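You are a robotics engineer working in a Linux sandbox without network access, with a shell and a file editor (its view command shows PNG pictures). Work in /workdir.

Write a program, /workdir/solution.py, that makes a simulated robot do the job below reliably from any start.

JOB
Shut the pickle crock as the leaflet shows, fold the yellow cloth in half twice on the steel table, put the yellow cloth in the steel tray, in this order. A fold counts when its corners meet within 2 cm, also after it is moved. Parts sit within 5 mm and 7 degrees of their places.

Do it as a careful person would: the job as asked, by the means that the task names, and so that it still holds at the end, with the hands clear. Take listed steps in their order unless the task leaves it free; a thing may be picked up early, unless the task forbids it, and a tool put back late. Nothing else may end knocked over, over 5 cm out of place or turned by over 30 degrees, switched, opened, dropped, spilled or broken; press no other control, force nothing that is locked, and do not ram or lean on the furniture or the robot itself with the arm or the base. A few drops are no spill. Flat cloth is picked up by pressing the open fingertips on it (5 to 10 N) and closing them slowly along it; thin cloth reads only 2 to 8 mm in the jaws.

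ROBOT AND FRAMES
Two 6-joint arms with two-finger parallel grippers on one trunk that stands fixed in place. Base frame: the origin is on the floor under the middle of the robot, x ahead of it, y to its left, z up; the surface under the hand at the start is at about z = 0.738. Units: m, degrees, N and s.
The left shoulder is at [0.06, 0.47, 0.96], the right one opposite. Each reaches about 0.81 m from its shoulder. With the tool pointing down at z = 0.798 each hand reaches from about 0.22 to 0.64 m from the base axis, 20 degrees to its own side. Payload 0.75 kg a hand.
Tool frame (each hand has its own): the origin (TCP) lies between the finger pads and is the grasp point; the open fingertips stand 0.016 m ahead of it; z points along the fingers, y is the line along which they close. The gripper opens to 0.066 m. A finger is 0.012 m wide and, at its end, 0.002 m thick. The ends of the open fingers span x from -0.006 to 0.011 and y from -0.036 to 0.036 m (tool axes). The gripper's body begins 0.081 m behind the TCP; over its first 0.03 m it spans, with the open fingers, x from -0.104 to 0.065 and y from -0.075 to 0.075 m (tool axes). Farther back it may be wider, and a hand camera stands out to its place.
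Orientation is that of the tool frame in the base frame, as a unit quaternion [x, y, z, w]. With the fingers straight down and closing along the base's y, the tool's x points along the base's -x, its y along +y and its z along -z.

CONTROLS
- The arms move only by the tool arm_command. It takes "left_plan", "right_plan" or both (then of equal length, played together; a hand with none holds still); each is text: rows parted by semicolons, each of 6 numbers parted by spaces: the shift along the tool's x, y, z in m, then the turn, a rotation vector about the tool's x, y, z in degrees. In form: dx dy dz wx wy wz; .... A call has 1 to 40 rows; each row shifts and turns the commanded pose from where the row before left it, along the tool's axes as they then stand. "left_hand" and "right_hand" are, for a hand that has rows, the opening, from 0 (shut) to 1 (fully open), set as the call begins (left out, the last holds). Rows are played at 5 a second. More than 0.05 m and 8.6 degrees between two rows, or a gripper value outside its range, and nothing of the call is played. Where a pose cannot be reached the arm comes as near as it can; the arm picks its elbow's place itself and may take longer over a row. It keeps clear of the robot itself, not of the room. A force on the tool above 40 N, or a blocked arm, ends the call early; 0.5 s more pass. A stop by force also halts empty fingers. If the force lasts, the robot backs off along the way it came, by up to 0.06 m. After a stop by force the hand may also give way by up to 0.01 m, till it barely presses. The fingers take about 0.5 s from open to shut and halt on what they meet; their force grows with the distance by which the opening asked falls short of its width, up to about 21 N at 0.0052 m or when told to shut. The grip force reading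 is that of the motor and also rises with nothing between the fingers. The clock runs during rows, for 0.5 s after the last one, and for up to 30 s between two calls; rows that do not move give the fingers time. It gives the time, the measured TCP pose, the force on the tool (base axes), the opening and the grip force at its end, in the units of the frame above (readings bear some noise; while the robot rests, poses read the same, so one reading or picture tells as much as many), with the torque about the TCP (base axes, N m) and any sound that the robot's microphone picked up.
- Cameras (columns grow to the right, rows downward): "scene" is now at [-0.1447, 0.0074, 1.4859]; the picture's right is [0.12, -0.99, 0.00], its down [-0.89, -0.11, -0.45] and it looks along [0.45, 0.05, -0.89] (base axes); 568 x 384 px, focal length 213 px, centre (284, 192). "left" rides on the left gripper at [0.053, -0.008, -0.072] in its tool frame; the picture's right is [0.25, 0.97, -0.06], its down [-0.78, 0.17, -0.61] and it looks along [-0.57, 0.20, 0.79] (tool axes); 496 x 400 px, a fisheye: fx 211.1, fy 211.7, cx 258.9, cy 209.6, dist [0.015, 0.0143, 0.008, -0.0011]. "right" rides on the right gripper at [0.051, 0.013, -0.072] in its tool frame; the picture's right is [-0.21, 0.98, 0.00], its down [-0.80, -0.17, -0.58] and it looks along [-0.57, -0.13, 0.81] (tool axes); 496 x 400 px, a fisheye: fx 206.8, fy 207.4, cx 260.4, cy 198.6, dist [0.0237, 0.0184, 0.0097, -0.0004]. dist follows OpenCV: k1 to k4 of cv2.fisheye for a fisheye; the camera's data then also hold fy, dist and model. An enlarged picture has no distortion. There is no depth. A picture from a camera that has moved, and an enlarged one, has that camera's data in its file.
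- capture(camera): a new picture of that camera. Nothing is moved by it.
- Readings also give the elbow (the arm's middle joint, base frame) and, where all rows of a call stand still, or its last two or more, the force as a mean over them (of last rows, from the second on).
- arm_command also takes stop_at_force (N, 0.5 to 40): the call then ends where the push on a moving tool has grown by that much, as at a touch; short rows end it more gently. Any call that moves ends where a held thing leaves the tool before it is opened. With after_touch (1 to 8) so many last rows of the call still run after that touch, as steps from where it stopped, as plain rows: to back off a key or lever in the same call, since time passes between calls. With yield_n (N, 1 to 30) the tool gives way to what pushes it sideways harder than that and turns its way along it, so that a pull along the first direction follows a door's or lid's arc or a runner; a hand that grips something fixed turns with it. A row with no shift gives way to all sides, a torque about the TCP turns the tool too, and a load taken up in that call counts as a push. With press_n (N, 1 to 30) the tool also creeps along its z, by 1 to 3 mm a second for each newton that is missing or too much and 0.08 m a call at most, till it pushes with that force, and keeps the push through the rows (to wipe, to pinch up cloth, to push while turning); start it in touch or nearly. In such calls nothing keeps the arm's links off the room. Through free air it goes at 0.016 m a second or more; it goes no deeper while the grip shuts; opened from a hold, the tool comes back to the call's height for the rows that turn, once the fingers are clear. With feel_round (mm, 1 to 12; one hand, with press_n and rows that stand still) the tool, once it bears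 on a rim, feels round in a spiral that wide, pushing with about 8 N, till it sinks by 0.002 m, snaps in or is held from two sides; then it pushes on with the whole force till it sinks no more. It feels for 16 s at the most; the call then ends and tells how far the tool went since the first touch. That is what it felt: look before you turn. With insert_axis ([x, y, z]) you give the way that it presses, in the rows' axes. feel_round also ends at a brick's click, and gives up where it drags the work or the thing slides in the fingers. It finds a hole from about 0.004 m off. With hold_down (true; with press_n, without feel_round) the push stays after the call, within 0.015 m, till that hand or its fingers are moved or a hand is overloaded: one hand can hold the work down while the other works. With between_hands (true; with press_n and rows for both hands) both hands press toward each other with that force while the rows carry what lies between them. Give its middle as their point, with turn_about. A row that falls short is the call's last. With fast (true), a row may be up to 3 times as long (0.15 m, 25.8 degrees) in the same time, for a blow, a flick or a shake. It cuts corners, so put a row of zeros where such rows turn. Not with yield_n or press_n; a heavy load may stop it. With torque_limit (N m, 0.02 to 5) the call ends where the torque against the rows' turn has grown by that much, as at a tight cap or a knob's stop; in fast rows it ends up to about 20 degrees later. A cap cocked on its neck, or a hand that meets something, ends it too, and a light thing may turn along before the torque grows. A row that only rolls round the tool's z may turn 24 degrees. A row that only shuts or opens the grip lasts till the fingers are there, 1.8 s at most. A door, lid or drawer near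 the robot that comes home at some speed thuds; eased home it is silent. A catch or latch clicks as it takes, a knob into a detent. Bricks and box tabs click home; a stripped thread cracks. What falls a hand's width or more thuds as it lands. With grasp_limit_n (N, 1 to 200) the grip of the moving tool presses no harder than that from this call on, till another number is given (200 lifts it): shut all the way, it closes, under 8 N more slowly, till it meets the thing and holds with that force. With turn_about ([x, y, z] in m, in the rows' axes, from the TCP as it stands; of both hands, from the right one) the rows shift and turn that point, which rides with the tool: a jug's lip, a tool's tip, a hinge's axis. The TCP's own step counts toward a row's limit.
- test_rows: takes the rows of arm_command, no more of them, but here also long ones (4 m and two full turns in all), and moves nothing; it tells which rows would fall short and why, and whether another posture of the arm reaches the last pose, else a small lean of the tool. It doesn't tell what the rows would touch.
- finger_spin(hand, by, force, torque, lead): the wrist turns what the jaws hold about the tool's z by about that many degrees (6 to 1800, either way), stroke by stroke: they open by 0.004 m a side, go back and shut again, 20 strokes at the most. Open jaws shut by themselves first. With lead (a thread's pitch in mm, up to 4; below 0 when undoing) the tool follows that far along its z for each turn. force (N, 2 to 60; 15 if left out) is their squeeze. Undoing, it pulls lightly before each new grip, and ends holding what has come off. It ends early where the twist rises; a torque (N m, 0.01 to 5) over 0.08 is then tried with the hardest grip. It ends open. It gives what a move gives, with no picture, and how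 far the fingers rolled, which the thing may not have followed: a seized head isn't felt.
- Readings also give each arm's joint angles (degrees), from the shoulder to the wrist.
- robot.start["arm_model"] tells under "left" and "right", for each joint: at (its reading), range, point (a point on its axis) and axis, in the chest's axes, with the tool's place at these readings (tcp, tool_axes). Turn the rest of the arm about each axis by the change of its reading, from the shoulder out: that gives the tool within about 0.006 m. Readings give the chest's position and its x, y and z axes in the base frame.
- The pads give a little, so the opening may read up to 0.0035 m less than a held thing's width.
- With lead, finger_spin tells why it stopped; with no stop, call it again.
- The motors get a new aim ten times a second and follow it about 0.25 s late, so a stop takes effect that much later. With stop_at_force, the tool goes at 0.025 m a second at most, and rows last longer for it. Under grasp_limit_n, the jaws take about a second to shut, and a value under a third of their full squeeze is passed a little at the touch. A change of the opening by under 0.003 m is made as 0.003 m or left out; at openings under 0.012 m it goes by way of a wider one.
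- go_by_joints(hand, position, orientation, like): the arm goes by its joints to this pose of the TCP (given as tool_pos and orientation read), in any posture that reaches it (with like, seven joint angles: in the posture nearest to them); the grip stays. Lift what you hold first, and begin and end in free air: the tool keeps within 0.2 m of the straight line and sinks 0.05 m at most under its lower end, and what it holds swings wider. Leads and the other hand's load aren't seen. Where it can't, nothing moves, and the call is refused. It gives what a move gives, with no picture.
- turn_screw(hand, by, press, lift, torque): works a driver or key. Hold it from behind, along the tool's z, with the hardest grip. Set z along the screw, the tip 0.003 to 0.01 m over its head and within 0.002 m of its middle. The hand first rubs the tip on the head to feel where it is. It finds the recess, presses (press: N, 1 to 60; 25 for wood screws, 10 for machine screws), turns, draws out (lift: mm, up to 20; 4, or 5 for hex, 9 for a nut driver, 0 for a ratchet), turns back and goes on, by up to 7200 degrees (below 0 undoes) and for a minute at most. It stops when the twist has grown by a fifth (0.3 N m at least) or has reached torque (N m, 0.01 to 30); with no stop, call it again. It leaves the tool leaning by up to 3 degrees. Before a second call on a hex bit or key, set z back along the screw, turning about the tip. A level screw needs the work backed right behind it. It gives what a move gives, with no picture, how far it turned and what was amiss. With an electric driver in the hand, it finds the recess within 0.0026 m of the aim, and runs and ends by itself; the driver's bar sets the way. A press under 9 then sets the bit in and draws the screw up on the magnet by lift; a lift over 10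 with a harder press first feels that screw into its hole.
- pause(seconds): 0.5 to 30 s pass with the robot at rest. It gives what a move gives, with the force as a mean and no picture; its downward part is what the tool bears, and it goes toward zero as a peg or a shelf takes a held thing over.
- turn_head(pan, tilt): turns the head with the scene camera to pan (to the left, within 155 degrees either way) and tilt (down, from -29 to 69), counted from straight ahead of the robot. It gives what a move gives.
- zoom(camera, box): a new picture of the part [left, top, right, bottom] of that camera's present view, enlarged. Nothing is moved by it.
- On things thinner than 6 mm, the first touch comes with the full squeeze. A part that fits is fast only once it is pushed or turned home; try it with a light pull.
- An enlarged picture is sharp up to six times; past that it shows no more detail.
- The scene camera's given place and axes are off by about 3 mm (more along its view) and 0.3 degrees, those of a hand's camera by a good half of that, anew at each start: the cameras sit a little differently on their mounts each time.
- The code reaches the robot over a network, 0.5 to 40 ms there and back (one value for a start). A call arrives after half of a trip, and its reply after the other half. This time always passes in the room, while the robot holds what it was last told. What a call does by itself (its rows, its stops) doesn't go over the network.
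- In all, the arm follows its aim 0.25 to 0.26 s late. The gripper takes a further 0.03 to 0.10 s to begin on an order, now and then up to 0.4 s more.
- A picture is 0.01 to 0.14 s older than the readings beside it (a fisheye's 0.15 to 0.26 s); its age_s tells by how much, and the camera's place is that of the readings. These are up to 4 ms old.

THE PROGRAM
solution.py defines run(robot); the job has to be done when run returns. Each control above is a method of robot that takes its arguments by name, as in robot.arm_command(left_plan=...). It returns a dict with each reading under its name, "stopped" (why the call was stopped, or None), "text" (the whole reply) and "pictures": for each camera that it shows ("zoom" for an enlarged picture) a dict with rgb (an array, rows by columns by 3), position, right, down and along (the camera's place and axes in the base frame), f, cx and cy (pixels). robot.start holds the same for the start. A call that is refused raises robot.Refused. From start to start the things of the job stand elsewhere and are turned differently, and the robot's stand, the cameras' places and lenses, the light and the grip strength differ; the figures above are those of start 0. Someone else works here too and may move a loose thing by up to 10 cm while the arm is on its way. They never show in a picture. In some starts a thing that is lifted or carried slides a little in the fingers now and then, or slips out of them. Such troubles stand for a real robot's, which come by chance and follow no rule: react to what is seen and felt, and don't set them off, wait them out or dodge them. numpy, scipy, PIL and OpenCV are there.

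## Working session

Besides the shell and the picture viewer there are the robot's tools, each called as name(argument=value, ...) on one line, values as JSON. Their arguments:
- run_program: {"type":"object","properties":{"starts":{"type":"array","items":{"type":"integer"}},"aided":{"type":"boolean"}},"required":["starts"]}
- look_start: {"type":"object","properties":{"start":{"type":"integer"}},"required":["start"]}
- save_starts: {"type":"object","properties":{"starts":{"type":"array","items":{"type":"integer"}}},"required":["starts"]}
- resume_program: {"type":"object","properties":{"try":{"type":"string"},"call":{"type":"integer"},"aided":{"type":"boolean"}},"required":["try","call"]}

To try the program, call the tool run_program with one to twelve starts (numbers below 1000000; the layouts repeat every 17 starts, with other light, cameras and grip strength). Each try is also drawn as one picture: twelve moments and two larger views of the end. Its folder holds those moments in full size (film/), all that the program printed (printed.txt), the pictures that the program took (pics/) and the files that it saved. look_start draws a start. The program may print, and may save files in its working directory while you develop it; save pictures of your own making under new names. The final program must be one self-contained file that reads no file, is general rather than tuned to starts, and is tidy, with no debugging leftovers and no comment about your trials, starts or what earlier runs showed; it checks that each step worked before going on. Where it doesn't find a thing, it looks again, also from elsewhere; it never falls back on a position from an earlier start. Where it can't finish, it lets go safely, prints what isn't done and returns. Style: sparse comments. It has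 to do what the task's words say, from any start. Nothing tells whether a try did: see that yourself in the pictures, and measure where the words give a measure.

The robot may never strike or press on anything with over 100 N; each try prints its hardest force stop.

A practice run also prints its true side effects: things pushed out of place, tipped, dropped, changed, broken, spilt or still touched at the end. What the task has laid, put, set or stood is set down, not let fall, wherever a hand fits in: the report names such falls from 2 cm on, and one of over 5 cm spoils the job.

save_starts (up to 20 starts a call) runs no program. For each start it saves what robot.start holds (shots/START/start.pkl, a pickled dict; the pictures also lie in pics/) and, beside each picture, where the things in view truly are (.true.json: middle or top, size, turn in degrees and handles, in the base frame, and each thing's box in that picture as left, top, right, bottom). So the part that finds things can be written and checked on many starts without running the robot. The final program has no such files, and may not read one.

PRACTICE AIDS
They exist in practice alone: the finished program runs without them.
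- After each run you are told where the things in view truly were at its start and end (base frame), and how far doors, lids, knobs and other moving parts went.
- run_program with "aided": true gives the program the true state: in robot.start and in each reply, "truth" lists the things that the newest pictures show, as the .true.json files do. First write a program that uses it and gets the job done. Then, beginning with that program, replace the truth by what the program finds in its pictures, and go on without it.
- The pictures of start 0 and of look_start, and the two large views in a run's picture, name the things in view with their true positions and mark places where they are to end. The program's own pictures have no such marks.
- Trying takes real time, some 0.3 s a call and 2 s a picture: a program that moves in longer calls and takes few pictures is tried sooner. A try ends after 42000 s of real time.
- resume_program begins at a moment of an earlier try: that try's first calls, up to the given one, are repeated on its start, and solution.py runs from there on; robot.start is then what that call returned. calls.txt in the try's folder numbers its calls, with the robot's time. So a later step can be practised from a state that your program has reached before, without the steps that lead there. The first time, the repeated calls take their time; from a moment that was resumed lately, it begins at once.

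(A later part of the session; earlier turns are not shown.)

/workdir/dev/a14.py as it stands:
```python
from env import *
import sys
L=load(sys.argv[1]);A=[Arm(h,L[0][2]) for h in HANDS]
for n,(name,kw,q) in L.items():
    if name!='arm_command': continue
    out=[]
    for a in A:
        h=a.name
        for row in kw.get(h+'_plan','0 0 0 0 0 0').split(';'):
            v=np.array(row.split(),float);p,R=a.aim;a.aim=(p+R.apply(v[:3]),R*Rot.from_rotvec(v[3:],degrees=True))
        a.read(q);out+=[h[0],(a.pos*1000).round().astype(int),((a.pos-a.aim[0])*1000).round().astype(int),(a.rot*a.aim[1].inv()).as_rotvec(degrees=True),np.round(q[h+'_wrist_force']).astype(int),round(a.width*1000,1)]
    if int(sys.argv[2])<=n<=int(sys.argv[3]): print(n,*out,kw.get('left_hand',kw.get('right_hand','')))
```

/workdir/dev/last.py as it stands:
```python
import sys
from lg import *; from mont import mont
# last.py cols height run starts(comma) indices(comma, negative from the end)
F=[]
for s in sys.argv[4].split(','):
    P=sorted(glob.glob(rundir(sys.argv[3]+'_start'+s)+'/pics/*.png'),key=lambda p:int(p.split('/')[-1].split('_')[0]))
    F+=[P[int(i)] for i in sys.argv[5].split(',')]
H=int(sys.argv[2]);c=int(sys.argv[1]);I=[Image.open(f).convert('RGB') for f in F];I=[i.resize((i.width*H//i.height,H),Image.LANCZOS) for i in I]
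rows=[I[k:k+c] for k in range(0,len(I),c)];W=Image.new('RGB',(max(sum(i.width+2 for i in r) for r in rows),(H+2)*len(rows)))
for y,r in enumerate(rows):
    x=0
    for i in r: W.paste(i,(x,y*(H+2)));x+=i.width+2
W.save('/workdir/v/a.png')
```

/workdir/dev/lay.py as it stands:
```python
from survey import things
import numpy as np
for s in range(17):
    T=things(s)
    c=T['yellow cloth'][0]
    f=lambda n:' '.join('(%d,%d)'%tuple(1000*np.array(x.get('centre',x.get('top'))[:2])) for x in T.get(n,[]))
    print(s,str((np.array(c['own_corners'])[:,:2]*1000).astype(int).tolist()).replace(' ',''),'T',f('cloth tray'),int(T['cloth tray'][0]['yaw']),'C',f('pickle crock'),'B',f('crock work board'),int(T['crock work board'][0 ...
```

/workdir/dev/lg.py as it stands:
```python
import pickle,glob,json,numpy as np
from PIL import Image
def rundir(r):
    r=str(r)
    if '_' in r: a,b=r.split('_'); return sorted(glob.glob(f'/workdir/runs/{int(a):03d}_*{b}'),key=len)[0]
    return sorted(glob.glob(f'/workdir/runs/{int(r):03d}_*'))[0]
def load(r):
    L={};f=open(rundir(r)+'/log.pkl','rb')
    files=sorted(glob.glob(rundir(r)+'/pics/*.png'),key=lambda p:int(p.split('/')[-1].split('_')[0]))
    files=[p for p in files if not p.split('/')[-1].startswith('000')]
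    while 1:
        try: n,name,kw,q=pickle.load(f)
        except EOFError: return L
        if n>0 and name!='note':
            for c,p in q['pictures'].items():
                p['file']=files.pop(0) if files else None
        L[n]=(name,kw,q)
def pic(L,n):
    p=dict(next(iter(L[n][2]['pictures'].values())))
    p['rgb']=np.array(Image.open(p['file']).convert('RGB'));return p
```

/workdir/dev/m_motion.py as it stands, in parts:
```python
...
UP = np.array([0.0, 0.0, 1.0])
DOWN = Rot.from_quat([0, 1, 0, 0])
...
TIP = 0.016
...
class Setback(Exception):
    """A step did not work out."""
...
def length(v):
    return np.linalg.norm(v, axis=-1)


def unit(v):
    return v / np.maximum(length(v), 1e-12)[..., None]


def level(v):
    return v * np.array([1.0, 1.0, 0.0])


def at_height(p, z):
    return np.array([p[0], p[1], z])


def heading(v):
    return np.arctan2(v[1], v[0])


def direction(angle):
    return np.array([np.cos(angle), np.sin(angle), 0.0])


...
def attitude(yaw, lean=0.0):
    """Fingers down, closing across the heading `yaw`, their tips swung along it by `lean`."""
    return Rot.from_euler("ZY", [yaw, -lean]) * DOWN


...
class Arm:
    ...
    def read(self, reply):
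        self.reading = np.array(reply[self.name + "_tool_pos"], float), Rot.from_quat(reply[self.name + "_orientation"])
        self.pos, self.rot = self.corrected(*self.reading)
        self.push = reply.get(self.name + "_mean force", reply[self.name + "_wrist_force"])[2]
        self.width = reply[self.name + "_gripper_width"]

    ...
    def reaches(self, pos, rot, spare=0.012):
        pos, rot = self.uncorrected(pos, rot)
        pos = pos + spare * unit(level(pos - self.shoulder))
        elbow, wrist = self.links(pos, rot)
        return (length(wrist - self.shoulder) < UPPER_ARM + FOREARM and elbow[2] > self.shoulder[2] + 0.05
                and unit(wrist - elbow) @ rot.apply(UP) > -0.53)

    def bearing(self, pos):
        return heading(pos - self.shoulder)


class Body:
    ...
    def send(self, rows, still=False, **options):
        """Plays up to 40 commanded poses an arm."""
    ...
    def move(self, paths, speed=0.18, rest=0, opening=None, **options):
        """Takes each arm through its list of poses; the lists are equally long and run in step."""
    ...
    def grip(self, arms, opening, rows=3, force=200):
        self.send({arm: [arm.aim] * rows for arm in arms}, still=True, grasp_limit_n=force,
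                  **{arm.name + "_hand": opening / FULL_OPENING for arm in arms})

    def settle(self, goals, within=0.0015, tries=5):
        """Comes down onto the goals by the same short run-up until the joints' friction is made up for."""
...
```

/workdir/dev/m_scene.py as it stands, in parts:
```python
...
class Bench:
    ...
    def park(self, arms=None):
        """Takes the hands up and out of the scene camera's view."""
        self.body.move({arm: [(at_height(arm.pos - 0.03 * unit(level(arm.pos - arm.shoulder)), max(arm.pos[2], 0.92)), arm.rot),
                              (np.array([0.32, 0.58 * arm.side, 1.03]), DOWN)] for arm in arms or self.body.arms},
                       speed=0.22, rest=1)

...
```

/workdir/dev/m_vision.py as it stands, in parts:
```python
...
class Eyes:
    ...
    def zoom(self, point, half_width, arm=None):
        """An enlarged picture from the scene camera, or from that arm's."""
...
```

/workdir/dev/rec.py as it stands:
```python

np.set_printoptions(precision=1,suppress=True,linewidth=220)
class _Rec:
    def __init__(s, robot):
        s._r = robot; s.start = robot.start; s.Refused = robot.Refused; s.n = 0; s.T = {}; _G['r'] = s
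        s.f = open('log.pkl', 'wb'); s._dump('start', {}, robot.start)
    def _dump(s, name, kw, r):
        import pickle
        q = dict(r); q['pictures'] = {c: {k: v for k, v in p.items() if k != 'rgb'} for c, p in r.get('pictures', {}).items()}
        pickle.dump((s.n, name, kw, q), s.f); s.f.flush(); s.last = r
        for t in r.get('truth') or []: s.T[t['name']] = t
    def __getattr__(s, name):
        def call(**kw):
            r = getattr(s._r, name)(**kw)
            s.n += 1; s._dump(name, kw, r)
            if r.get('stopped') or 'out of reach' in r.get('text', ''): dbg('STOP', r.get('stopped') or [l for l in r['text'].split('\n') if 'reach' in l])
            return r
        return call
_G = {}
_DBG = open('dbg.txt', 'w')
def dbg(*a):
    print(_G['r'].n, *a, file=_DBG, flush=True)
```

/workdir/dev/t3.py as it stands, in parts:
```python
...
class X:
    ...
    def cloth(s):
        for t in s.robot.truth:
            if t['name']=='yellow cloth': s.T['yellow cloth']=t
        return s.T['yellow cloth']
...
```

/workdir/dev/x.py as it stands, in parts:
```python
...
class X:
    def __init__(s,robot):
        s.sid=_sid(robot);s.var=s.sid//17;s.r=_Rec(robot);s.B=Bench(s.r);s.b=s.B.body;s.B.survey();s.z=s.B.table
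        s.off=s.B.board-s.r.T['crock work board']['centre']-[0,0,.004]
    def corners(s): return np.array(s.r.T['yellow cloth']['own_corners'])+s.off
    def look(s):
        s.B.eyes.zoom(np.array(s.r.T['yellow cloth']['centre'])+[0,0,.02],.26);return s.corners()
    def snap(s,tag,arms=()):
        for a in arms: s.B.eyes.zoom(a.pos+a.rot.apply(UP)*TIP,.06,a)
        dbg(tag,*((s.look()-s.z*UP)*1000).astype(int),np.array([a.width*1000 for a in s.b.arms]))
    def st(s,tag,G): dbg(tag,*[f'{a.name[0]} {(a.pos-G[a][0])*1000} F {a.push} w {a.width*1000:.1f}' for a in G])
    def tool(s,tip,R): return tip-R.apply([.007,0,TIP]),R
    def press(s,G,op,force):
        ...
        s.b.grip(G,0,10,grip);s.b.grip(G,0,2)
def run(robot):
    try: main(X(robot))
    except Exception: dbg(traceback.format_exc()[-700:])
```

```bash
cd /workdir/dev; for s in 0 17 13 30 10 27 15 26; do echo -n "$s: "; ./dd 18 $s | grep roll | awk '{print $2,$5,$7}' | sort -k1,1 -k2,2g | awk '{printf "%s%s=%s  ",$1,$2,$3}'; echo; done; ./dd 18 17 | tail -12; python a14.py 18_start17 94 104 | cut -c1-170; ./dd 18 27
```

```text
0: l-2.4=0.0  l-1.2=0.5  l0.0=6.2  l1.2=0.0  l2.4=0.0  r-2.4=0.0  r-1.2=1.9  r0.0=7.0  r1.2=0.0  
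17: l-2.4=0.0  l-1.2=8.4  l0.0=2.3  l2.4=0.0  r-2.4=0.0  r-1.2=5.5  
13: l-1.2=2.4  l0.0=2.0  l1.2=2.3  l2.4=0.0  r-1.2=0.0  r0.0=6.4  r1.2=0.0  r2.4=0.0  
30: l-1.2=0.0  l0.0=8.1  l1.2=0.3  l2.4=0.0  r-2.4=0.0  r0.0=2.2  r1.2=0.0  r2.4=0.1  
10: l-2.4=0.0  l-1.2=0.0  l0.0=2.6  l1.2=2.1  l2.4=0.0  r-1.2=0.0  r0.0=2.0  r1.2=4.4  r2.4=0.0  
27: l-2.4=0.0  l-1.2=2.1  l0.0=2.0  l1.2=0.0  l2.4=0.0  r-2.4=0.0  r-1.2=3.3  r0.0=1.9  r2.4=0.0  
15: l-2.4=0.7  l-1.2=0.0  l1.2=1.8  l2.4=0.0  r-2.4=0.0  r-1.2=0.0  r0.0=2.2  r2.4=0.0  
26: l-2.4=0.0  l-1.2=0.0  l0.0=2.5  l1.2=3.1  r-2.4=0.0  r-1.2=0.0  r0.0=7.7  r1.2=4.7  
    x.pinch(G,op,10);p=G[a][0]
    ~~~~~~~^^^^^^^^^
  File "solution.py", line 583, in pinch
    s.press(G,op,force)
    ~~~~~~~^^^^^^^^^^^^
  File "solution.py", line 580, in press
    b.send(rows)
    ~~~~~~^^^^^^
  File "solution.py", line 165, in send
    raise Setback(reply["stopped"] or "a pose is out of reach")
<run_path>.Setback: stopped in row 5 (right hand): the force on the tool passed its limit at 88 N (the readings are from after the stop); the commanded pose is now the measured one

94 l [366  48 757] [ 6 -7 15] [-1.3 -1.5 -0.5] [-2  2 13] 44.9 r [ 388 -191  810] [ 0  2 -3] [ 0.3  0.4 -0.4] [ 3  2 -3] 45.4 
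95 l [367  49 756] [ 7 -6 14] [-1.  -1.2 -0.2] [-1  2 11] 8.4 r [ 388 -191  810] [ 0  2 -3] [ 0.3  0.4 -0.4] [ 3  2 -2] 45.4 0.0
96 l [367  49 756] [ 7 -6 14] [-1.  -1.2 -0.2] [ 0  2 11] 8.4 r [ 388 -191  810] [ 0  2 -3] [ 0.3  0.4 -0.4] [ 1  2 -3] 45.4 0.0
97 l [366  50 757] [ 7 -6 15] [-0.7 -1.4 -0.4] [0 2 2] 44.5 r [ 388 -191  810] [ 0  2 -3] [ 0.3  0.4 -0.4] [ 2  2 -3] 45.4 0.6818181818181818
98 l [364  53 805] [ 1  2 -7] [0.6 0.  0.4] [ 2 -6 -2] 44.7 r [ 388 -191  810] [ 0  2 -3] [ 0.3  0.4 -0.4] [ 2  1 -2] 45.4 
100 l [367  59 803] [ 4  9 -8] [1.4 0.3 0.8] [ 3  2 -3] 44.7 r [346 -97 806] [ 9 -8  3] [-0.3 -0.2 -1.5] [ -2 -10   2] 45.4 0.6818181818181818
101 l [368  72 795] [  6  21 -16] [3.4 1.  1.1] [  1   6 -15] 44.7 r [352 -83 790] [15  7 23] [ 2.8 -1.6 -1.4] [-3 -9 19] 45.4 
102 l [363  71 791] [  0  20 -21] [4.1 1.2 0.4] [  1   6 -17] 44.7 r [346 -82 784] [19 11 28] [ 3.9 -2.1 -2. ] [-1 -8 23] 45.4 
103 l [359  67 791] [ -4  17 -20] [ 3.9  1.3 -0.3] [  0   5 -18] 44.7 r [340 -85 784] [16 12 28] [ 4.  -2.2 -1.8] [-1 -7 22] 45.4 
104 l [365  66 795] [  2  16 -16] [3.1 1.2 0.7] [ 1 -1  2] 44.7 r [341 -83 760] [17 13 32] [ 4.1 -2.9 -0.9] [1 3 2] 44.1 
== 27
33 l 0.045 roll -1.2 w 2.1 k 0 F [13.5] 4 d [4.4 0.5 1.3] [-0.1  0.1 -0. ]
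47 r 0.045 roll 2.4 w 0.0 k 0 F [11.2] 5 d [-0.9 -3.8 -3.5] [0.  0.2 0.3]
61 l 0.045 roll -2.4 w 0.0 k 1 F [12.8] 6 d [3.4 2.9 1.2] [0.2 0.2 0.6]
77 r 0.045 roll -2.4 w 0.0 k 1 F [9.7] 7 d [-2.7  5.2 -3.6] [-0.1  0.4  0.6]
88 l 0.045 roll 0.0 w 2.0 k 2 F [11.4] 3 d [3.4 1.9 1.1] [-0.   0.1  0.6]
102 r 0.045 roll -1.2 w 3.3 k 2 F [10.4] 7 d [-0.7  2.7 -3.4] [-0.1 -0.1  1. ]
114 l 0.045 roll 1.2 w 0.0 k 3 F [9.6] 4 d [ 2.7 -3.2  2.2] [ 0.   0.2 -0.4]
127 r 0.045 roll 0.0 w 1.9 k 3 F [10.4] 6 d [ 1.7  1.4 -4. ] [-0.4  0.  -0. ]
140 l 0.045 roll 2.4 w 0.0 k 4 F [10.3] 6 d [ 1.  -4.4  1.9] [-0.2  0.  -0.4]
145 end [292 281   1] [ 307 -109    6] [600 -97   1] [581 299   1] [45.  45.5]
```

```bash
cd /workdir/dev
cat > m_cloth.py <<'E'


# ---------------------------------------------------------------- the cloth

LEAST_PINCH = 0.0017


def by_tips(tip, rot):
    """The pose that puts the fingertips at `tip`."""
    return tip - rot.apply([0.007, 0, TIP]), rot


class Cloth:
    def __init__(self, bench):
        self.bench, self.body, self.eyes = bench, bench.body, bench.eyes

    def press(self, goals, opening, force):
        """Sets the fingertips down level, as both must bear on the cloth."""
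        self.body.move({arm: [(pos + 0.05 * UP, rot)] for arm, (pos, rot) in goals.items()}, opening=opening)
        self.body.settle({arm: (pos + 0.016 * UP, rot) for arm, (pos, rot) in goals.items()}, 0.0025, 3)
        free = {arm: min(arm.push, 3) for arm in goals}
        for _ in range(10):
            rows = {}
            for arm, (pos, rot) in goals.items():
                push, gap, tilt = arm.push - free[arm], arm.pos[2] - pos[2], (rot * arm.rot.inv()).as_rotvec()
                if push > 5 and gap > 0.012 or length(tilt) > 0.05:
                    raise Setback("something is in the hand's way")
                step = max(gap, 0.004) * UP if push < 1 else (force - push) / 1100 * (UP + 0.7 * direction(arm.bearing(pos)))
                if push < force - 1 or length(tilt[:2]) > 0.005:
                    rows[arm] = [(arm.aim[0] - step * k, Rot.from_rotvec(tilt * k) * arm.aim[1]) for k in (0.3, 0.7, 1, 1, 1)]
            if not rows:
                return
            self.body.send(rows)

    def pinch(self, goals, opening, force=10):
        self.press(goals, opening, force)
        self.body.grip(goals, 0, 10, 6)
        self.body.grip(goals, 0, 2)
E
cat > mk <<'E'
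cd /workdir/dev; cat m_motion.py m_vision.py m_scene.py m_cloth.py rec.py ids.py x.py $@ > ../solution.py; python -m py_compile ../solution.py
E
python - <<'E'
s=open('x.py').read()
a=s.index('    def tool(');b=s.index('def run(')
s=s[:a]+s[b:]
s=s.replace("s.z=s.B.table\n","s.z=s.B.table;s.c=Cloth(s.B)\n")
open('x.py','w').write(s)
E
cat > f1.py <<'E'
def fold1(x,ix=.008,iy=.005,op=.036,l0=20,l1=20,ex=.008,ey=.03,hrel=.014,rel=.025,fwd=0,look=True):
    b=x.b;l,r=b.arms;held={}
    b.move({a:[(np.array([.42,.28*a.side,.9]),DOWN)] for a in b.arms})
    for a in b.arms:
      for roll in (0,.015,-.015):
        C=x.look();u=unit(level(C[3]+C[2]-C[0]-C[1]));v=np.cross(UP,u);y0=heading(u)
        S=at_height(C[3 if a is l else 2]-ix*u-a.side*(iy+op/2)*v,x.z)
        for lean in range(l0,36,3):
            R=attitude(y0,np.radians(lean))
            if a.reaches(*by_tips(S+.05*UP,R)) and a.reaches(*by_tips(S,R)): break
        x.c.pinch({a:by_tips(S,Rot.from_rotvec(roll*u)*R)},op);w=a.width
        held[a]=S-a.side*v*.02
        b.move({a:[by_tips(S+.015*UP,R),by_tips(held[a]+.03*UP,R)]},speed=.06,rest=1);dbg(a.name,lean,roll,w,a.width)
        if a.width>LEAST_PINCH: break
    if look: x.snap('shut')
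    R=attitude(y0,np.radians(l1))
    C=x.look();near={l:C[0],r:C[1]};v=unit(level(C[0]-C[1]));u=np.cross(v,UP)
    E={a:at_height(near[a]+ex*u-a.side*ey*v,x.z) for a in held}
    b.move({a:[by_tips(E[a]+d*u+h*UP,R) for d,h in((.24,.075),(.19,.11),(.13,.12))] for a in E},speed=.1,rest=2)
    C=x.look();near={l:C[0],r:C[1]};v=unit(level(C[0]-C[1]));u=np.cross(v,UP)
    E={a:at_height(near[a]+ex*u-a.side*ey*v,x.z) for a in held}
    b.move({a:[by_tips(E[a]+d*u+h*UP,R) for d,h in((.06,.09),(.01,.05),(0,.035),(0,hrel))] for a in E},speed=.1,rest=2)
    x.st('at',{a:by_tips(E[a]+hrel*UP,R) for a in E})
    if look: x.snap('placed',[l])
    b.grip(b.arms,rel)
    b.move({a:[by_tips(E[a]-fwd*u+hrel*UP,R),by_tips(E[a]-fwd*u+.07*UP,R)] for a in E},speed=.08,rest=2)
    if look: x.B.eyes.zoom(E[l],.06,l)
    x.B.park();x.snap('end');C=x.corners();M=np.array([u,v,UP]);dbg('MISS',M@(C[3]-C[0])*1000,M@(C[2]-C[1])*1000)
E
cat > t14.py <<'E'
def main(x):
    fold1(x,**{0:{},17:dict(ix=.004),10:dict(fwd=.03),27:dict(op=.028,iy=.003),5:dict(iy=.03,ey=.055),22:dict(rel=.05,hrel=.006)}[x.sid])
E
./mk f1.py t14.py
```

```text
(no output)
```

run_program(starts=[0,17,10,27,5,22], aided=true)

```text
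start 0: the program ran to its end; ended at 82 s after 61 calls; force stops 0; side effects: none; picture: runs/019_start0/film.png
truly, at the start (base frame, m): wooden disc middle [0.398, 0.345, 0.767], turned -89.0 degrees; stone ring middle [0.528, 0.217, 0.755], turned -78.0 degrees; stone ring middle [0.599, 0.233, 0.752], turned -84.0 degrees; crock lid middle [0.32, 0.242, 0.767], turned -89.0 degrees; yellow cloth middle [0.428, -0.04, 0.739], its own corners [[0.29, 0.163, 0.739], [0.27, -0.233, 0.743], [0.568, -0.244, 0.739], [0.584, 0.153, 0.739]], 100% lying open; steel table top [0.585, -0.041, 0.738], turned -89.0 degrees; cloth tray top [0.464, -0.397, 0.742], turned -103.0 degrees; crock work board middle [0.423, 0.291, 0.742], turned -89.0 degrees; pickle crock middle [0.525, 0.335, 0.796], turned -89.0 degrees
truly, at the end (base frame, m): wooden disc middle [0.398, 0.345, 0.767], turned -89.0 degrees; stone ring middle [0.528, 0.217, 0.755], turned -78.0 degrees; stone ring middle [0.599, 0.233, 0.752], turned -84.0 degrees; crock lid middle [0.32, 0.242, 0.767], turned -89.0 degrees; yellow cloth middle [0.342, -0.034, 0.742], its own corners [[0.3, 0.16, 0.739], [0.302, -0.235, 0.742], [0.251, -0.215, 0.754], [0.252, 0.155, 0.753]], 58% lying open; steel table top [0.585, -0.041, 0.738], turned -89.0 degrees; cloth tray top [0.464, -0.397, 0.742], turned -103.0 degrees; steel tray middle [0.464, -0.397, 0.749], turned -103.0 degrees; pickle crock middle [0.525, 0.335, 0.796], turned -89.0 degrees; crock work board middle [0.423, 0.291, 0.742], turned -89.0 degrees

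start 17: the program ran to its end; ended at 80 s after 61 calls; force stops 0; side effects: none; picture: runs/019_start17/film.png
truly, at the start (base frame, m): wooden disc middle [0.398, 0.345, 0.767], turned -89.0 degrees; stone ring middle [0.528, 0.217, 0.755], turned -78.0 degrees; stone ring middle [0.599, 0.233, 0.752], turned -84.0 degrees; crock lid middle [0.32, 0.242, 0.767], turned -89.0 degrees; yellow cloth middle [0.428, -0.04, 0.739], its own corners [[0.29, 0.163, 0.739], [0.27, -0.233, 0.743], [0.568, -0.244, 0.739], [0.584, 0.153, 0.739]], 100% lying open; steel table top [0.585, -0.041, 0.738], turned -89.0 degrees; cloth tray top [0.464, -0.397, 0.742], turned -103.0 degrees; crock work board middle [0.423, 0.291, 0.742], turned -89.0 degrees; pickle crock middle [0.525, 0.335, 0.796], turned -89.0 degrees; steel tray middle [0.464, -0.397, 0.749], turned -103.0 degrees
truly, at the end (base frame, m): wooden disc middle [0.398, 0.345, 0.767], turned -89.0 degrees; stone ring middle [0.528, 0.217, 0.755], turned -78.0 degrees; stone ring middle [0.599, 0.233, 0.752], turned -84.0 degrees; crock lid middle [0.32, 0.242, 0.767], turned -89.0 degrees; yellow cloth middle [0.33, -0.036, 0.742], its own corners [[0.308, 0.163, 0.739], [0.287, -0.232, 0.74], [0.228, -0.215, 0.748], [0.24, 0.147, 0.755]], 59% lying open; steel table top [0.585, -0.041, 0.738], turned -89.0 degrees; cloth tray top [0.464, -0.397, 0.742], turned -103.0 degrees; steel tray middle [0.464, -0.397, 0.749], turned -103.0 degrees; pickle crock middle [0.525, 0.335, 0.796], turned -89.0 degrees; crock work board middle [0.423, 0.291, 0.742], turned -89.0 degrees

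start 10: the program ran to its end; ended at 48 s after 38 calls; force stops 0; side effects: drying cloth is still touched; picture: runs/019_start10/film.png
truly, at the start (base frame, m): wooden disc middle [0.352, 0.491, 0.768], turned -148.0 degrees; stone ring middle [0.457, 0.341, 0.756], turned -83.0 degrees; stone ring middle [0.591, 0.335, 0.755], turned -127.0 degrees; crock lid middle [0.313, 0.35, 0.768], turned -83.0 degrees; yellow cloth middle [0.447, 0.067, 0.74], its own corners [[0.281, 0.248, 0.74], [0.319, -0.146, 0.744], [0.615, -0.114, 0.74], [0.574, 0.281, 0.741]], 100% lying open; steel table top [0.603, 0.094, 0.74], turned -83.0 degrees; cloth tray top [0.457, -0.294, 0.743], turned -89.0 degrees; pickle crock middle [0.508, 0.462, 0.797], turned -83.0 degrees; crock work board middle [0.411, 0.408, 0.743], turned -83.0 degrees; steel tray middle [0.457, -0.294, 0.75], turned -89.0 degrees
truly, at the end (base frame, m): wooden disc middle [0.352, 0.491, 0.768], turned -148.0 degrees; stone ring middle [0.457, 0.341, 0.756], turned -83.0 degrees; stone ring middle [0.591, 0.335, 0.755], turned -127.0 degrees; crock lid middle [0.313, 0.35, 0.768], turned -83.0 degrees; yellow cloth middle [0.461, 0.088, 0.743], its own corners [[0.299, 0.272, 0.74], [0.337, -0.125, 0.745], [0.631, -0.086, 0.74], [0.565, 0.254, 0.751]], 93% lying open; steel table top [0.603, 0.094, 0.74], turned -83.0 degrees; cloth tray top [0.457, -0.294, 0.743], turned -89.0 degrees; pickle crock middle [0.508, 0.462, 0.797], turned -83.0 degrees; crock work board middle [0.411, 0.408, 0.743], turned -83.0 degrees; pickle crock leaflet middle [0.798, 0.184, 0.872], turned -85.0 degrees; steel tray middle [0.457, -0.294, 0.75], turned -89.0 degrees

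start 27: the program ran to its end; ended at 60 s after 46 calls; force stops 0; side effects: drying cloth is still touched; picture: runs/019_start27/film.png
truly, at the start (base frame, m): wooden disc middle [0.352, 0.491, 0.768], turned -148.0 degrees; stone ring middle [0.457, 0.341, 0.756], turned -83.0 degrees; stone ring middle [0.591, 0.335, 0.755], turned -127.0 degrees; crock lid middle [0.313, 0.35, 0.768], turned -83.0 degrees; yellow cloth middle [0.447, 0.067, 0.74], its own corners [[0.281, 0.248, 0.74], [0.319, -0.146, 0.744], [0.615, -0.114, 0.74], [0.574, 0.281, 0.741]], 100% lying open; steel table top [0.603, 0.094, 0.74], turned -83.0 degrees; cloth tray top [0.457, -0.294, 0.743], turned -89.0 degrees; pickle crock middle [0.508, 0.462, 0.797], turned -83.0 degrees; crock work board middle [0.411, 0.408, 0.743], turned -83.0 degrees
truly, at the end (base frame, m): wooden disc middle [0.352, 0.491, 0.768], turned -148.0 degrees; stone ring middle [0.457, 0.341, 0.756], turned -83.0 degrees; stone ring middle [0.591, 0.335, 0.755], turned -127.0 degrees; crock lid middle [0.313, 0.35, 0.768], turned -83.0 degrees; yellow cloth middle [0.458, 0.081, 0.742], its own corners [[0.295, 0.265, 0.74], [0.333, -0.132, 0.746], [0.623, -0.098, 0.74], [0.568, 0.26, 0.751]], 97% lying open; steel table top [0.603, 0.094, 0.74], turned -83.0 degrees; cloth tray top [0.457, -0.294, 0.743], turned -89.0 degrees; pickle crock middle [0.508, 0.462, 0.797], turned -83.0 degrees; crock work board middle [0.411, 0.408, 0.743], turned -83.0 degrees; pickle crock leaflet middle [0.798, 0.184, 0.872], turned -85.0 degrees; steel tray middle [0.457, -0.294, 0.75], turned -89.0 degrees

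start 5: the program ran to its end; ended at 80 s after 60 calls; force stops 0; side effects: none; picture: runs/019_start5/film.png
truly, at the start (base frame, m): wooden disc middle [0.353, 0.369, 0.775], turned -75.0 degrees; stone ring middle [0.469, 0.216, 0.763], turned -86.0 degrees; stone ring middle [0.568, 0.213, 0.763], turned -21.0 degrees; crock lid middle [0.326, 0.231, 0.775], turned -86.0 degrees; yellow cloth middle [0.465, -0.062, 0.747], its own corners [[0.312, 0.13, 0.747], [0.324, -0.267, 0.751], [0.622, -0.254, 0.747], [0.606, 0.143, 0.748]], 100% lying open; steel table top [0.605, -0.038, 0.746], turned -86.0 degrees; cloth tray top [0.458, -0.4, 0.75], turned -92.0 degrees; crock work board middle [0.426, 0.285, 0.75], turned -86.0 degrees; pickle crock middle [0.526, 0.334, 0.804], turned -86.0 degrees; pickle crock leaflet middle [0.733, -0.114, 0.879], turned -83.0 degrees
truly, at the end (base frame, m): wooden disc middle [0.353, 0.369, 0.775], turned -75.0 degrees; stone ring middle [0.469, 0.216, 0.763], turned -86.0 degrees; stone ring middle [0.556, 0.241, 0.763], turned -21.0 degrees; crock lid middle [0.326, 0.231, 0.775], turned -86.0 degrees; yellow cloth middle [0.375, -0.061, 0.75], its own corners [[0.324, 0.132, 0.747], [0.341, -0.266, 0.75], [0.273, -0.239, 0.748], [0.277, 0.122, 0.758]], 56% lying open; steel table top [0.605, -0.038, 0.746], turned -86.0 degrees; cloth tray top [0.458, -0.4, 0.75], turned -92.0 degrees; steel tray middle [0.458, -0.4, 0.757], turned -92.0 degrees; pickle crock middle [0.526, 0.334, 0.804], turned -86.0 degrees; crock work board middle [0.426, 0.285, 0.75], turned -86.0 degrees

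start 22: the program ran to its end; ended at 88 s after 65 calls; force stops 0; side effects: none; picture: runs/019_start22/film.png
truly, at the start (base frame, m): wooden disc middle [0.353, 0.369, 0.775], turned -75.0 degrees; stone ring middle [0.469, 0.216, 0.763], turned -86.0 degrees; stone ring middle [0.568, 0.213, 0.763], turned -21.0 degrees; crock lid middle [0.326, 0.231, 0.775], turned -86.0 degrees; yellow cloth middle [0.465, -0.062, 0.747], its own corners [[0.312, 0.13, 0.747], [0.324, -0.267, 0.751], [0.622, -0.254, 0.747], [0.606, 0.143, 0.748]], 100% lying open; steel table top [0.605, -0.038, 0.746], turned -86.0 degrees; cloth tray top [0.458, -0.4, 0.75], turned -92.0 degrees; crock work board middle [0.426, 0.285, 0.75], turned -86.0 degrees; pickle crock middle [0.526, 0.334, 0.804], turned -86.0 degrees
truly, at the end (base frame, m): wooden disc middle [0.353, 0.369, 0.775], turned -75.0 degrees; stone ring middle [0.469, 0.216, 0.763], turned -86.0 degrees; stone ring middle [0.557, 0.241, 0.763], turned -16.0 degrees; crock lid middle [0.326, 0.231, 0.775], turned -86.0 degrees; yellow cloth middle [0.384, -0.055, 0.749], its own corners [[0.345, 0.143, 0.747], [0.346, -0.255, 0.749], [0.359, -0.233, 0.752], [0.362, 0.127, 0.751]], 44% lying open; steel table top [0.605, -0.038, 0.746], turned -86.0 degrees; cloth tray top [0.458, -0.4, 0.75], turned -92.0 degrees; steel tray middle [0.458, -0.4, 0.757], turned -92.0 degrees; pickle crock middle [0.526, 0.334, 0.804], turned -86.0 degrees; crock work board middle [0.426, 0.285, 0.75], turned -86.0 degrees
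```

```bash
cd /workdir/dev; ./dd 19 0 17 10 27 5 22 | grep -v -E "shut|placed| end"; python last.py 6 250 19 0,17,10,27,5,22 -4,-2,-1
```

```text
== 0
36 left 20 0 0.0027 0.0027
49 right 20 0 0.0024 0.0024
54 at l [ 2.5 -3.9  2.8] F 1.5 w 3.5 r [2.9 6.4 5. ] F 1.68 w 2.4
61 MISS [-48.   -4.8  14. ] [-50.9  20.3  12. ]
== 17
37 left 20 0 0.0042 0.0019
49 right 20 0 0.0023 0.0023
54 at l [ 1.8 -2.6  2.2] F 1.67 w 1.9 r [3.5 8.3 6.3] F 1.32 w 2.3
61 MISS [-67.2 -19.1  16. ] [-59.7  14.3   8. ]
== 10
35 left 20 0 0.0068 0.0022
38 ", line 199, in settle
    self.move({arm: [(pos + y * aside[arm] + z * UP, rot) for y, z in self.RUN_UP]
    ~~~~~~~~~^^^^^^^^^^^^^^^^^^^^^^^^^^^^^^^^^^^^^^^^^^^^^^^^^^^^^^^^^^^^^^^^^^^^^
               for arm, (pos, rot) in goals.items()}, speed=0.12, rest=2)
               ^^^^^^^^^^^^^^^^^^^^^^^^^^^^^^^^^^^^^^^^^^^^^^^^^^^^^^^^^^
  File "solution.py", line 184, in move
    self.send({arm: poses[first:first + 40] for arm, poses in rows.items()}, **options)
    ~~~~~~~~~^^^^^^^^^^^^^^^^^^^^^^^^^^^^^^^^^^^^^^^^^^^^^^^^^^^^^^^^^^^^^^^^^^^^^^^^^^
  File "solution.py", line 165, in send
    raise Setback(reply["stopped"] or "a pose is out of reach")
<run_path>.Setback: a pose is out of reach

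== 27
34 left 20 0 0.0079 0.0019
46 STOP stopped in row 7 (right hand): the held thing left the tool; the commanded pose is now the measured one
46 ^^^^^^^^^^^^^^^^^^
  File "solution.py", line 619, in fold1
    b.move({a:[by_tips(S+.015*UP,R),by_tips(held[a]+.03*UP,R)]},speed=.06,rest=1);dbg(a.name,lean,roll,w,a.width)
    ~~~~~~^^^^^^^^^^^^^^^^^^^^^^^^^^^^^^^^^^^^^^^^^^^^^^^^^^^^^^^^^^^^^^^^^^^^^^^
  File "solution.py", line 184, in move
    self.send({arm: poses[first:first + 40] for arm, poses in rows.items()}, **options)
    ~~~~~~~~~^^^^^^^^^^^^^^^^^^^^^^^^^^^^^^^^^^^^^^^^^^^^^^^^^^^^^^^^^^^^^^^^^^^^^^^^^^
  File "solution.py", line 165, in send
    raise Setback(reply["stopped"] or "a pose is out of reach")
<run_path>.Setback: stopped in row 7 (right hand): the held thing left the tool; the commanded pose is now the measured one

== 5
36 left 29 0 0.0023 0.0023
48 right 20 0 0.0023 0.0023
53 at l [ 2.3 -4.5  2.1] F 1.27 w 2.3 r [2.3 6.3 2.7] F 1.41 w 2.3
60 MISS [-47.4  -7.6  11. ] [-66.6  30.4  -2. ]
== 22
39 left 23 0 0.0034 0.0023
53 right 20 0 0.0034 0.003
58 at l [ 2.1 -3.7  3.5] F 1.71 w 2.3 r [2.2 8.9 7.3] F 1.47 w 2.3
65 MISS [ 16.9 -16.1   4. ] [13.1 21.9  3. ]
```

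View /workdir/v/a.png

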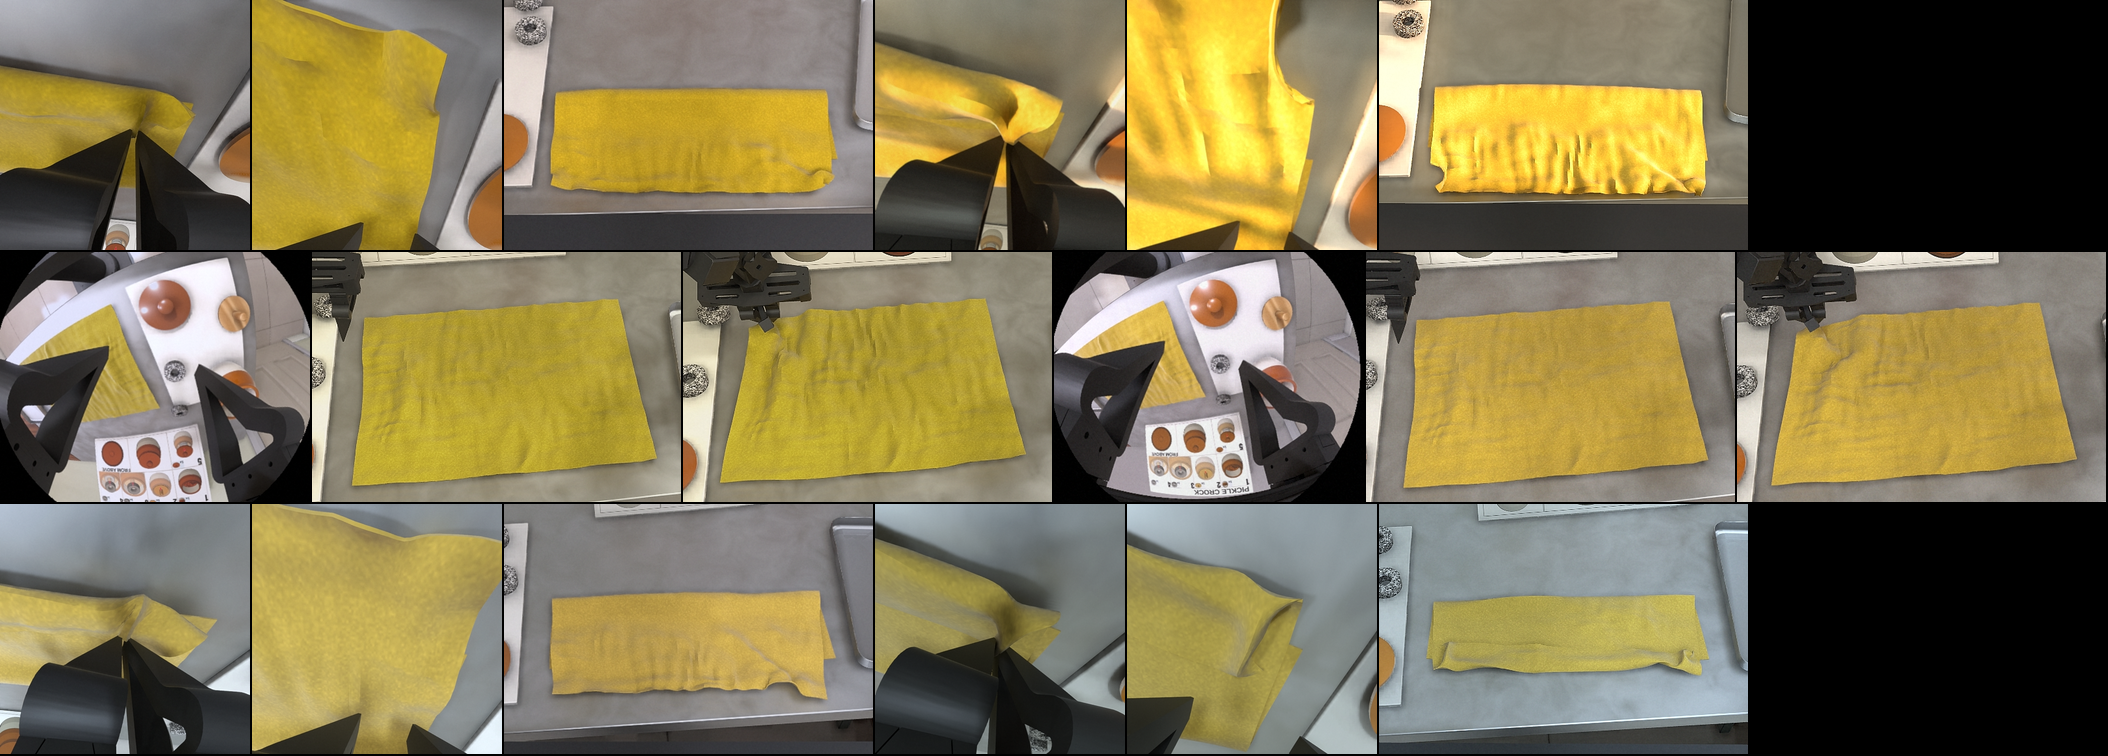

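```bash
cd /workdir/dev
cat > f2.py <<'E'
def leaning(a,tips,yaw,least=0):
    for lean in range(least,34,3):
        R=attitude(yaw,np.radians(lean))
        if all(a.reaches(*by_tips(t,R),.02) for t in tips): break
    return R
def miss(x,tag,pairs):
    C=x.corners();dbg(tag,*[((C[i]-C[j])*1000).round().astype(int) for i,j in pairs],x.r.T['yellow cloth']['lies_open'])
def fold1(x,op=.036,inset=.05,F=10,extra=.03):
    b=x.b;l,r=b.arms
    b.move({a:[(np.array([.42,.28*a.side,.92]),attitude(-a.side*1.5))] for a in b.arms})
    C=x.look();u=unit(level(C[3]+C[2]-C[0]-C[1]));v=np.cross(UP,u);y0=heading(u)
    S={l:at_height((C[0]+C[3])/2-inset*v,x.z),r:at_height((C[1]+C[2])/2+inset*v,x.z)}
    R={a:leaning(a,[S[a],S[a]+.05*UP],y0-a.side*np.pi/2) for a in S}
    x.c.pinch({a:by_tips(S[a],R[a]) for a in S},op,F)
    C=x.look();T={a:a.pos+a.rot.apply([.007,0,TIP]) for a in S}
    dbg('pinch1',l.width*1000,r.width*1000,'asym',np.array([(C[0]+C[3]-2*T[l])@u,(C[1]+C[2]-2*T[r])@u])*1000)
    edge=x.B.board[0]-.165-.037
    back=max(edge+.03,.27)-(S[l][0]+S[r][0])/2
    b.move({a:[by_tips(S[a]+d*u+h*UP,R[a]) for d,h in((0,.05),(back/2,.14),(back,.17))] for a in S},speed=.1,rest=3)
    x.look()
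    b.move({a:[by_tips(S[a]+(back+d)*u+h*UP,R[a]) for d,h in((0,.135),(.04,.11),(.10,.065),(.135,.03),(.135+extra,.01))] for a in S},speed=.08,rest=2)
    x.look();miss(x,'held',[(3,0),(2,1)])
    b.grip(S,.03)
    b.move({a:[(a.pos+.06*UP,R[a])] for a in S},speed=.08)
    x.B.park();x.look();miss(x,'FOLD1',[(3,0),(2,1)])
def fold2(x,op=.045,F=10,extra=.03,at=.072):
    b=x.b;a=b.right;C=x.corners();v=unit(level(C[0]+C[3]-C[1]-C[2]));u=np.cross(v,UP);y0=heading(u)
    S=at_height(C.mean(0)+at*u,x.z+.002);R=leaning(a,[S,S+.05*UP],y0)
    b.move({a:[by_tips(S+[0,-.1,.15],R)]})
    x.c.pinch({a:by_tips(S,R)},op,F)
    C=x.look();T=a.pos+a.rot.apply([.007,0,TIP]);dbg('pinch2',a.width*1000,(C-T)@v*1000)
    edge=x.B.board[0]-.165-.037
    P=np.array([max(edge+.03,.27),S[1]-.09,x.z]);R2=Rot.from_euler('z',np.pi/2-y0)*R
    b.move({a:[by_tips(S+.06*UP,R),by_tips((S+P)/2+.17*UP,R),by_tips(P+.23*UP,R)]},speed=.1,rest=3)
    x.look()
    b.move({a:[by_tips(P+[d,0,h],R2) for d,h in((0,.23),(0,.18),(.04,.155),(.13,.08),(.18,.035),(.18+extra,.014))]},speed=.08,rest=2)
    x.look();miss(x,'held',[(1,0),(2,0),(3,0)])
    b.grip([a],.035)
    b.move({a:[(a.pos+[-.0,0,.06],R2)]},speed=.08)
    x.B.park();x.look();miss(x,'FOLD2',[(1,0),(2,0),(3,0)])
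E
cat > t15.py <<'E'
def main(x):
    o1,o2={0:(.036,.045),17:(.028,.06),10:(.045,.036),13:(.036,.06),5:(.028,.045),8:(.045,.045)}[x.sid]
    fold1(x,o1);fold2(x,o2)
E
./mk f2.py t15.py; sed -i 's/\[-700:\]/[-420:]/' x.py
```

```text
(no output)
```

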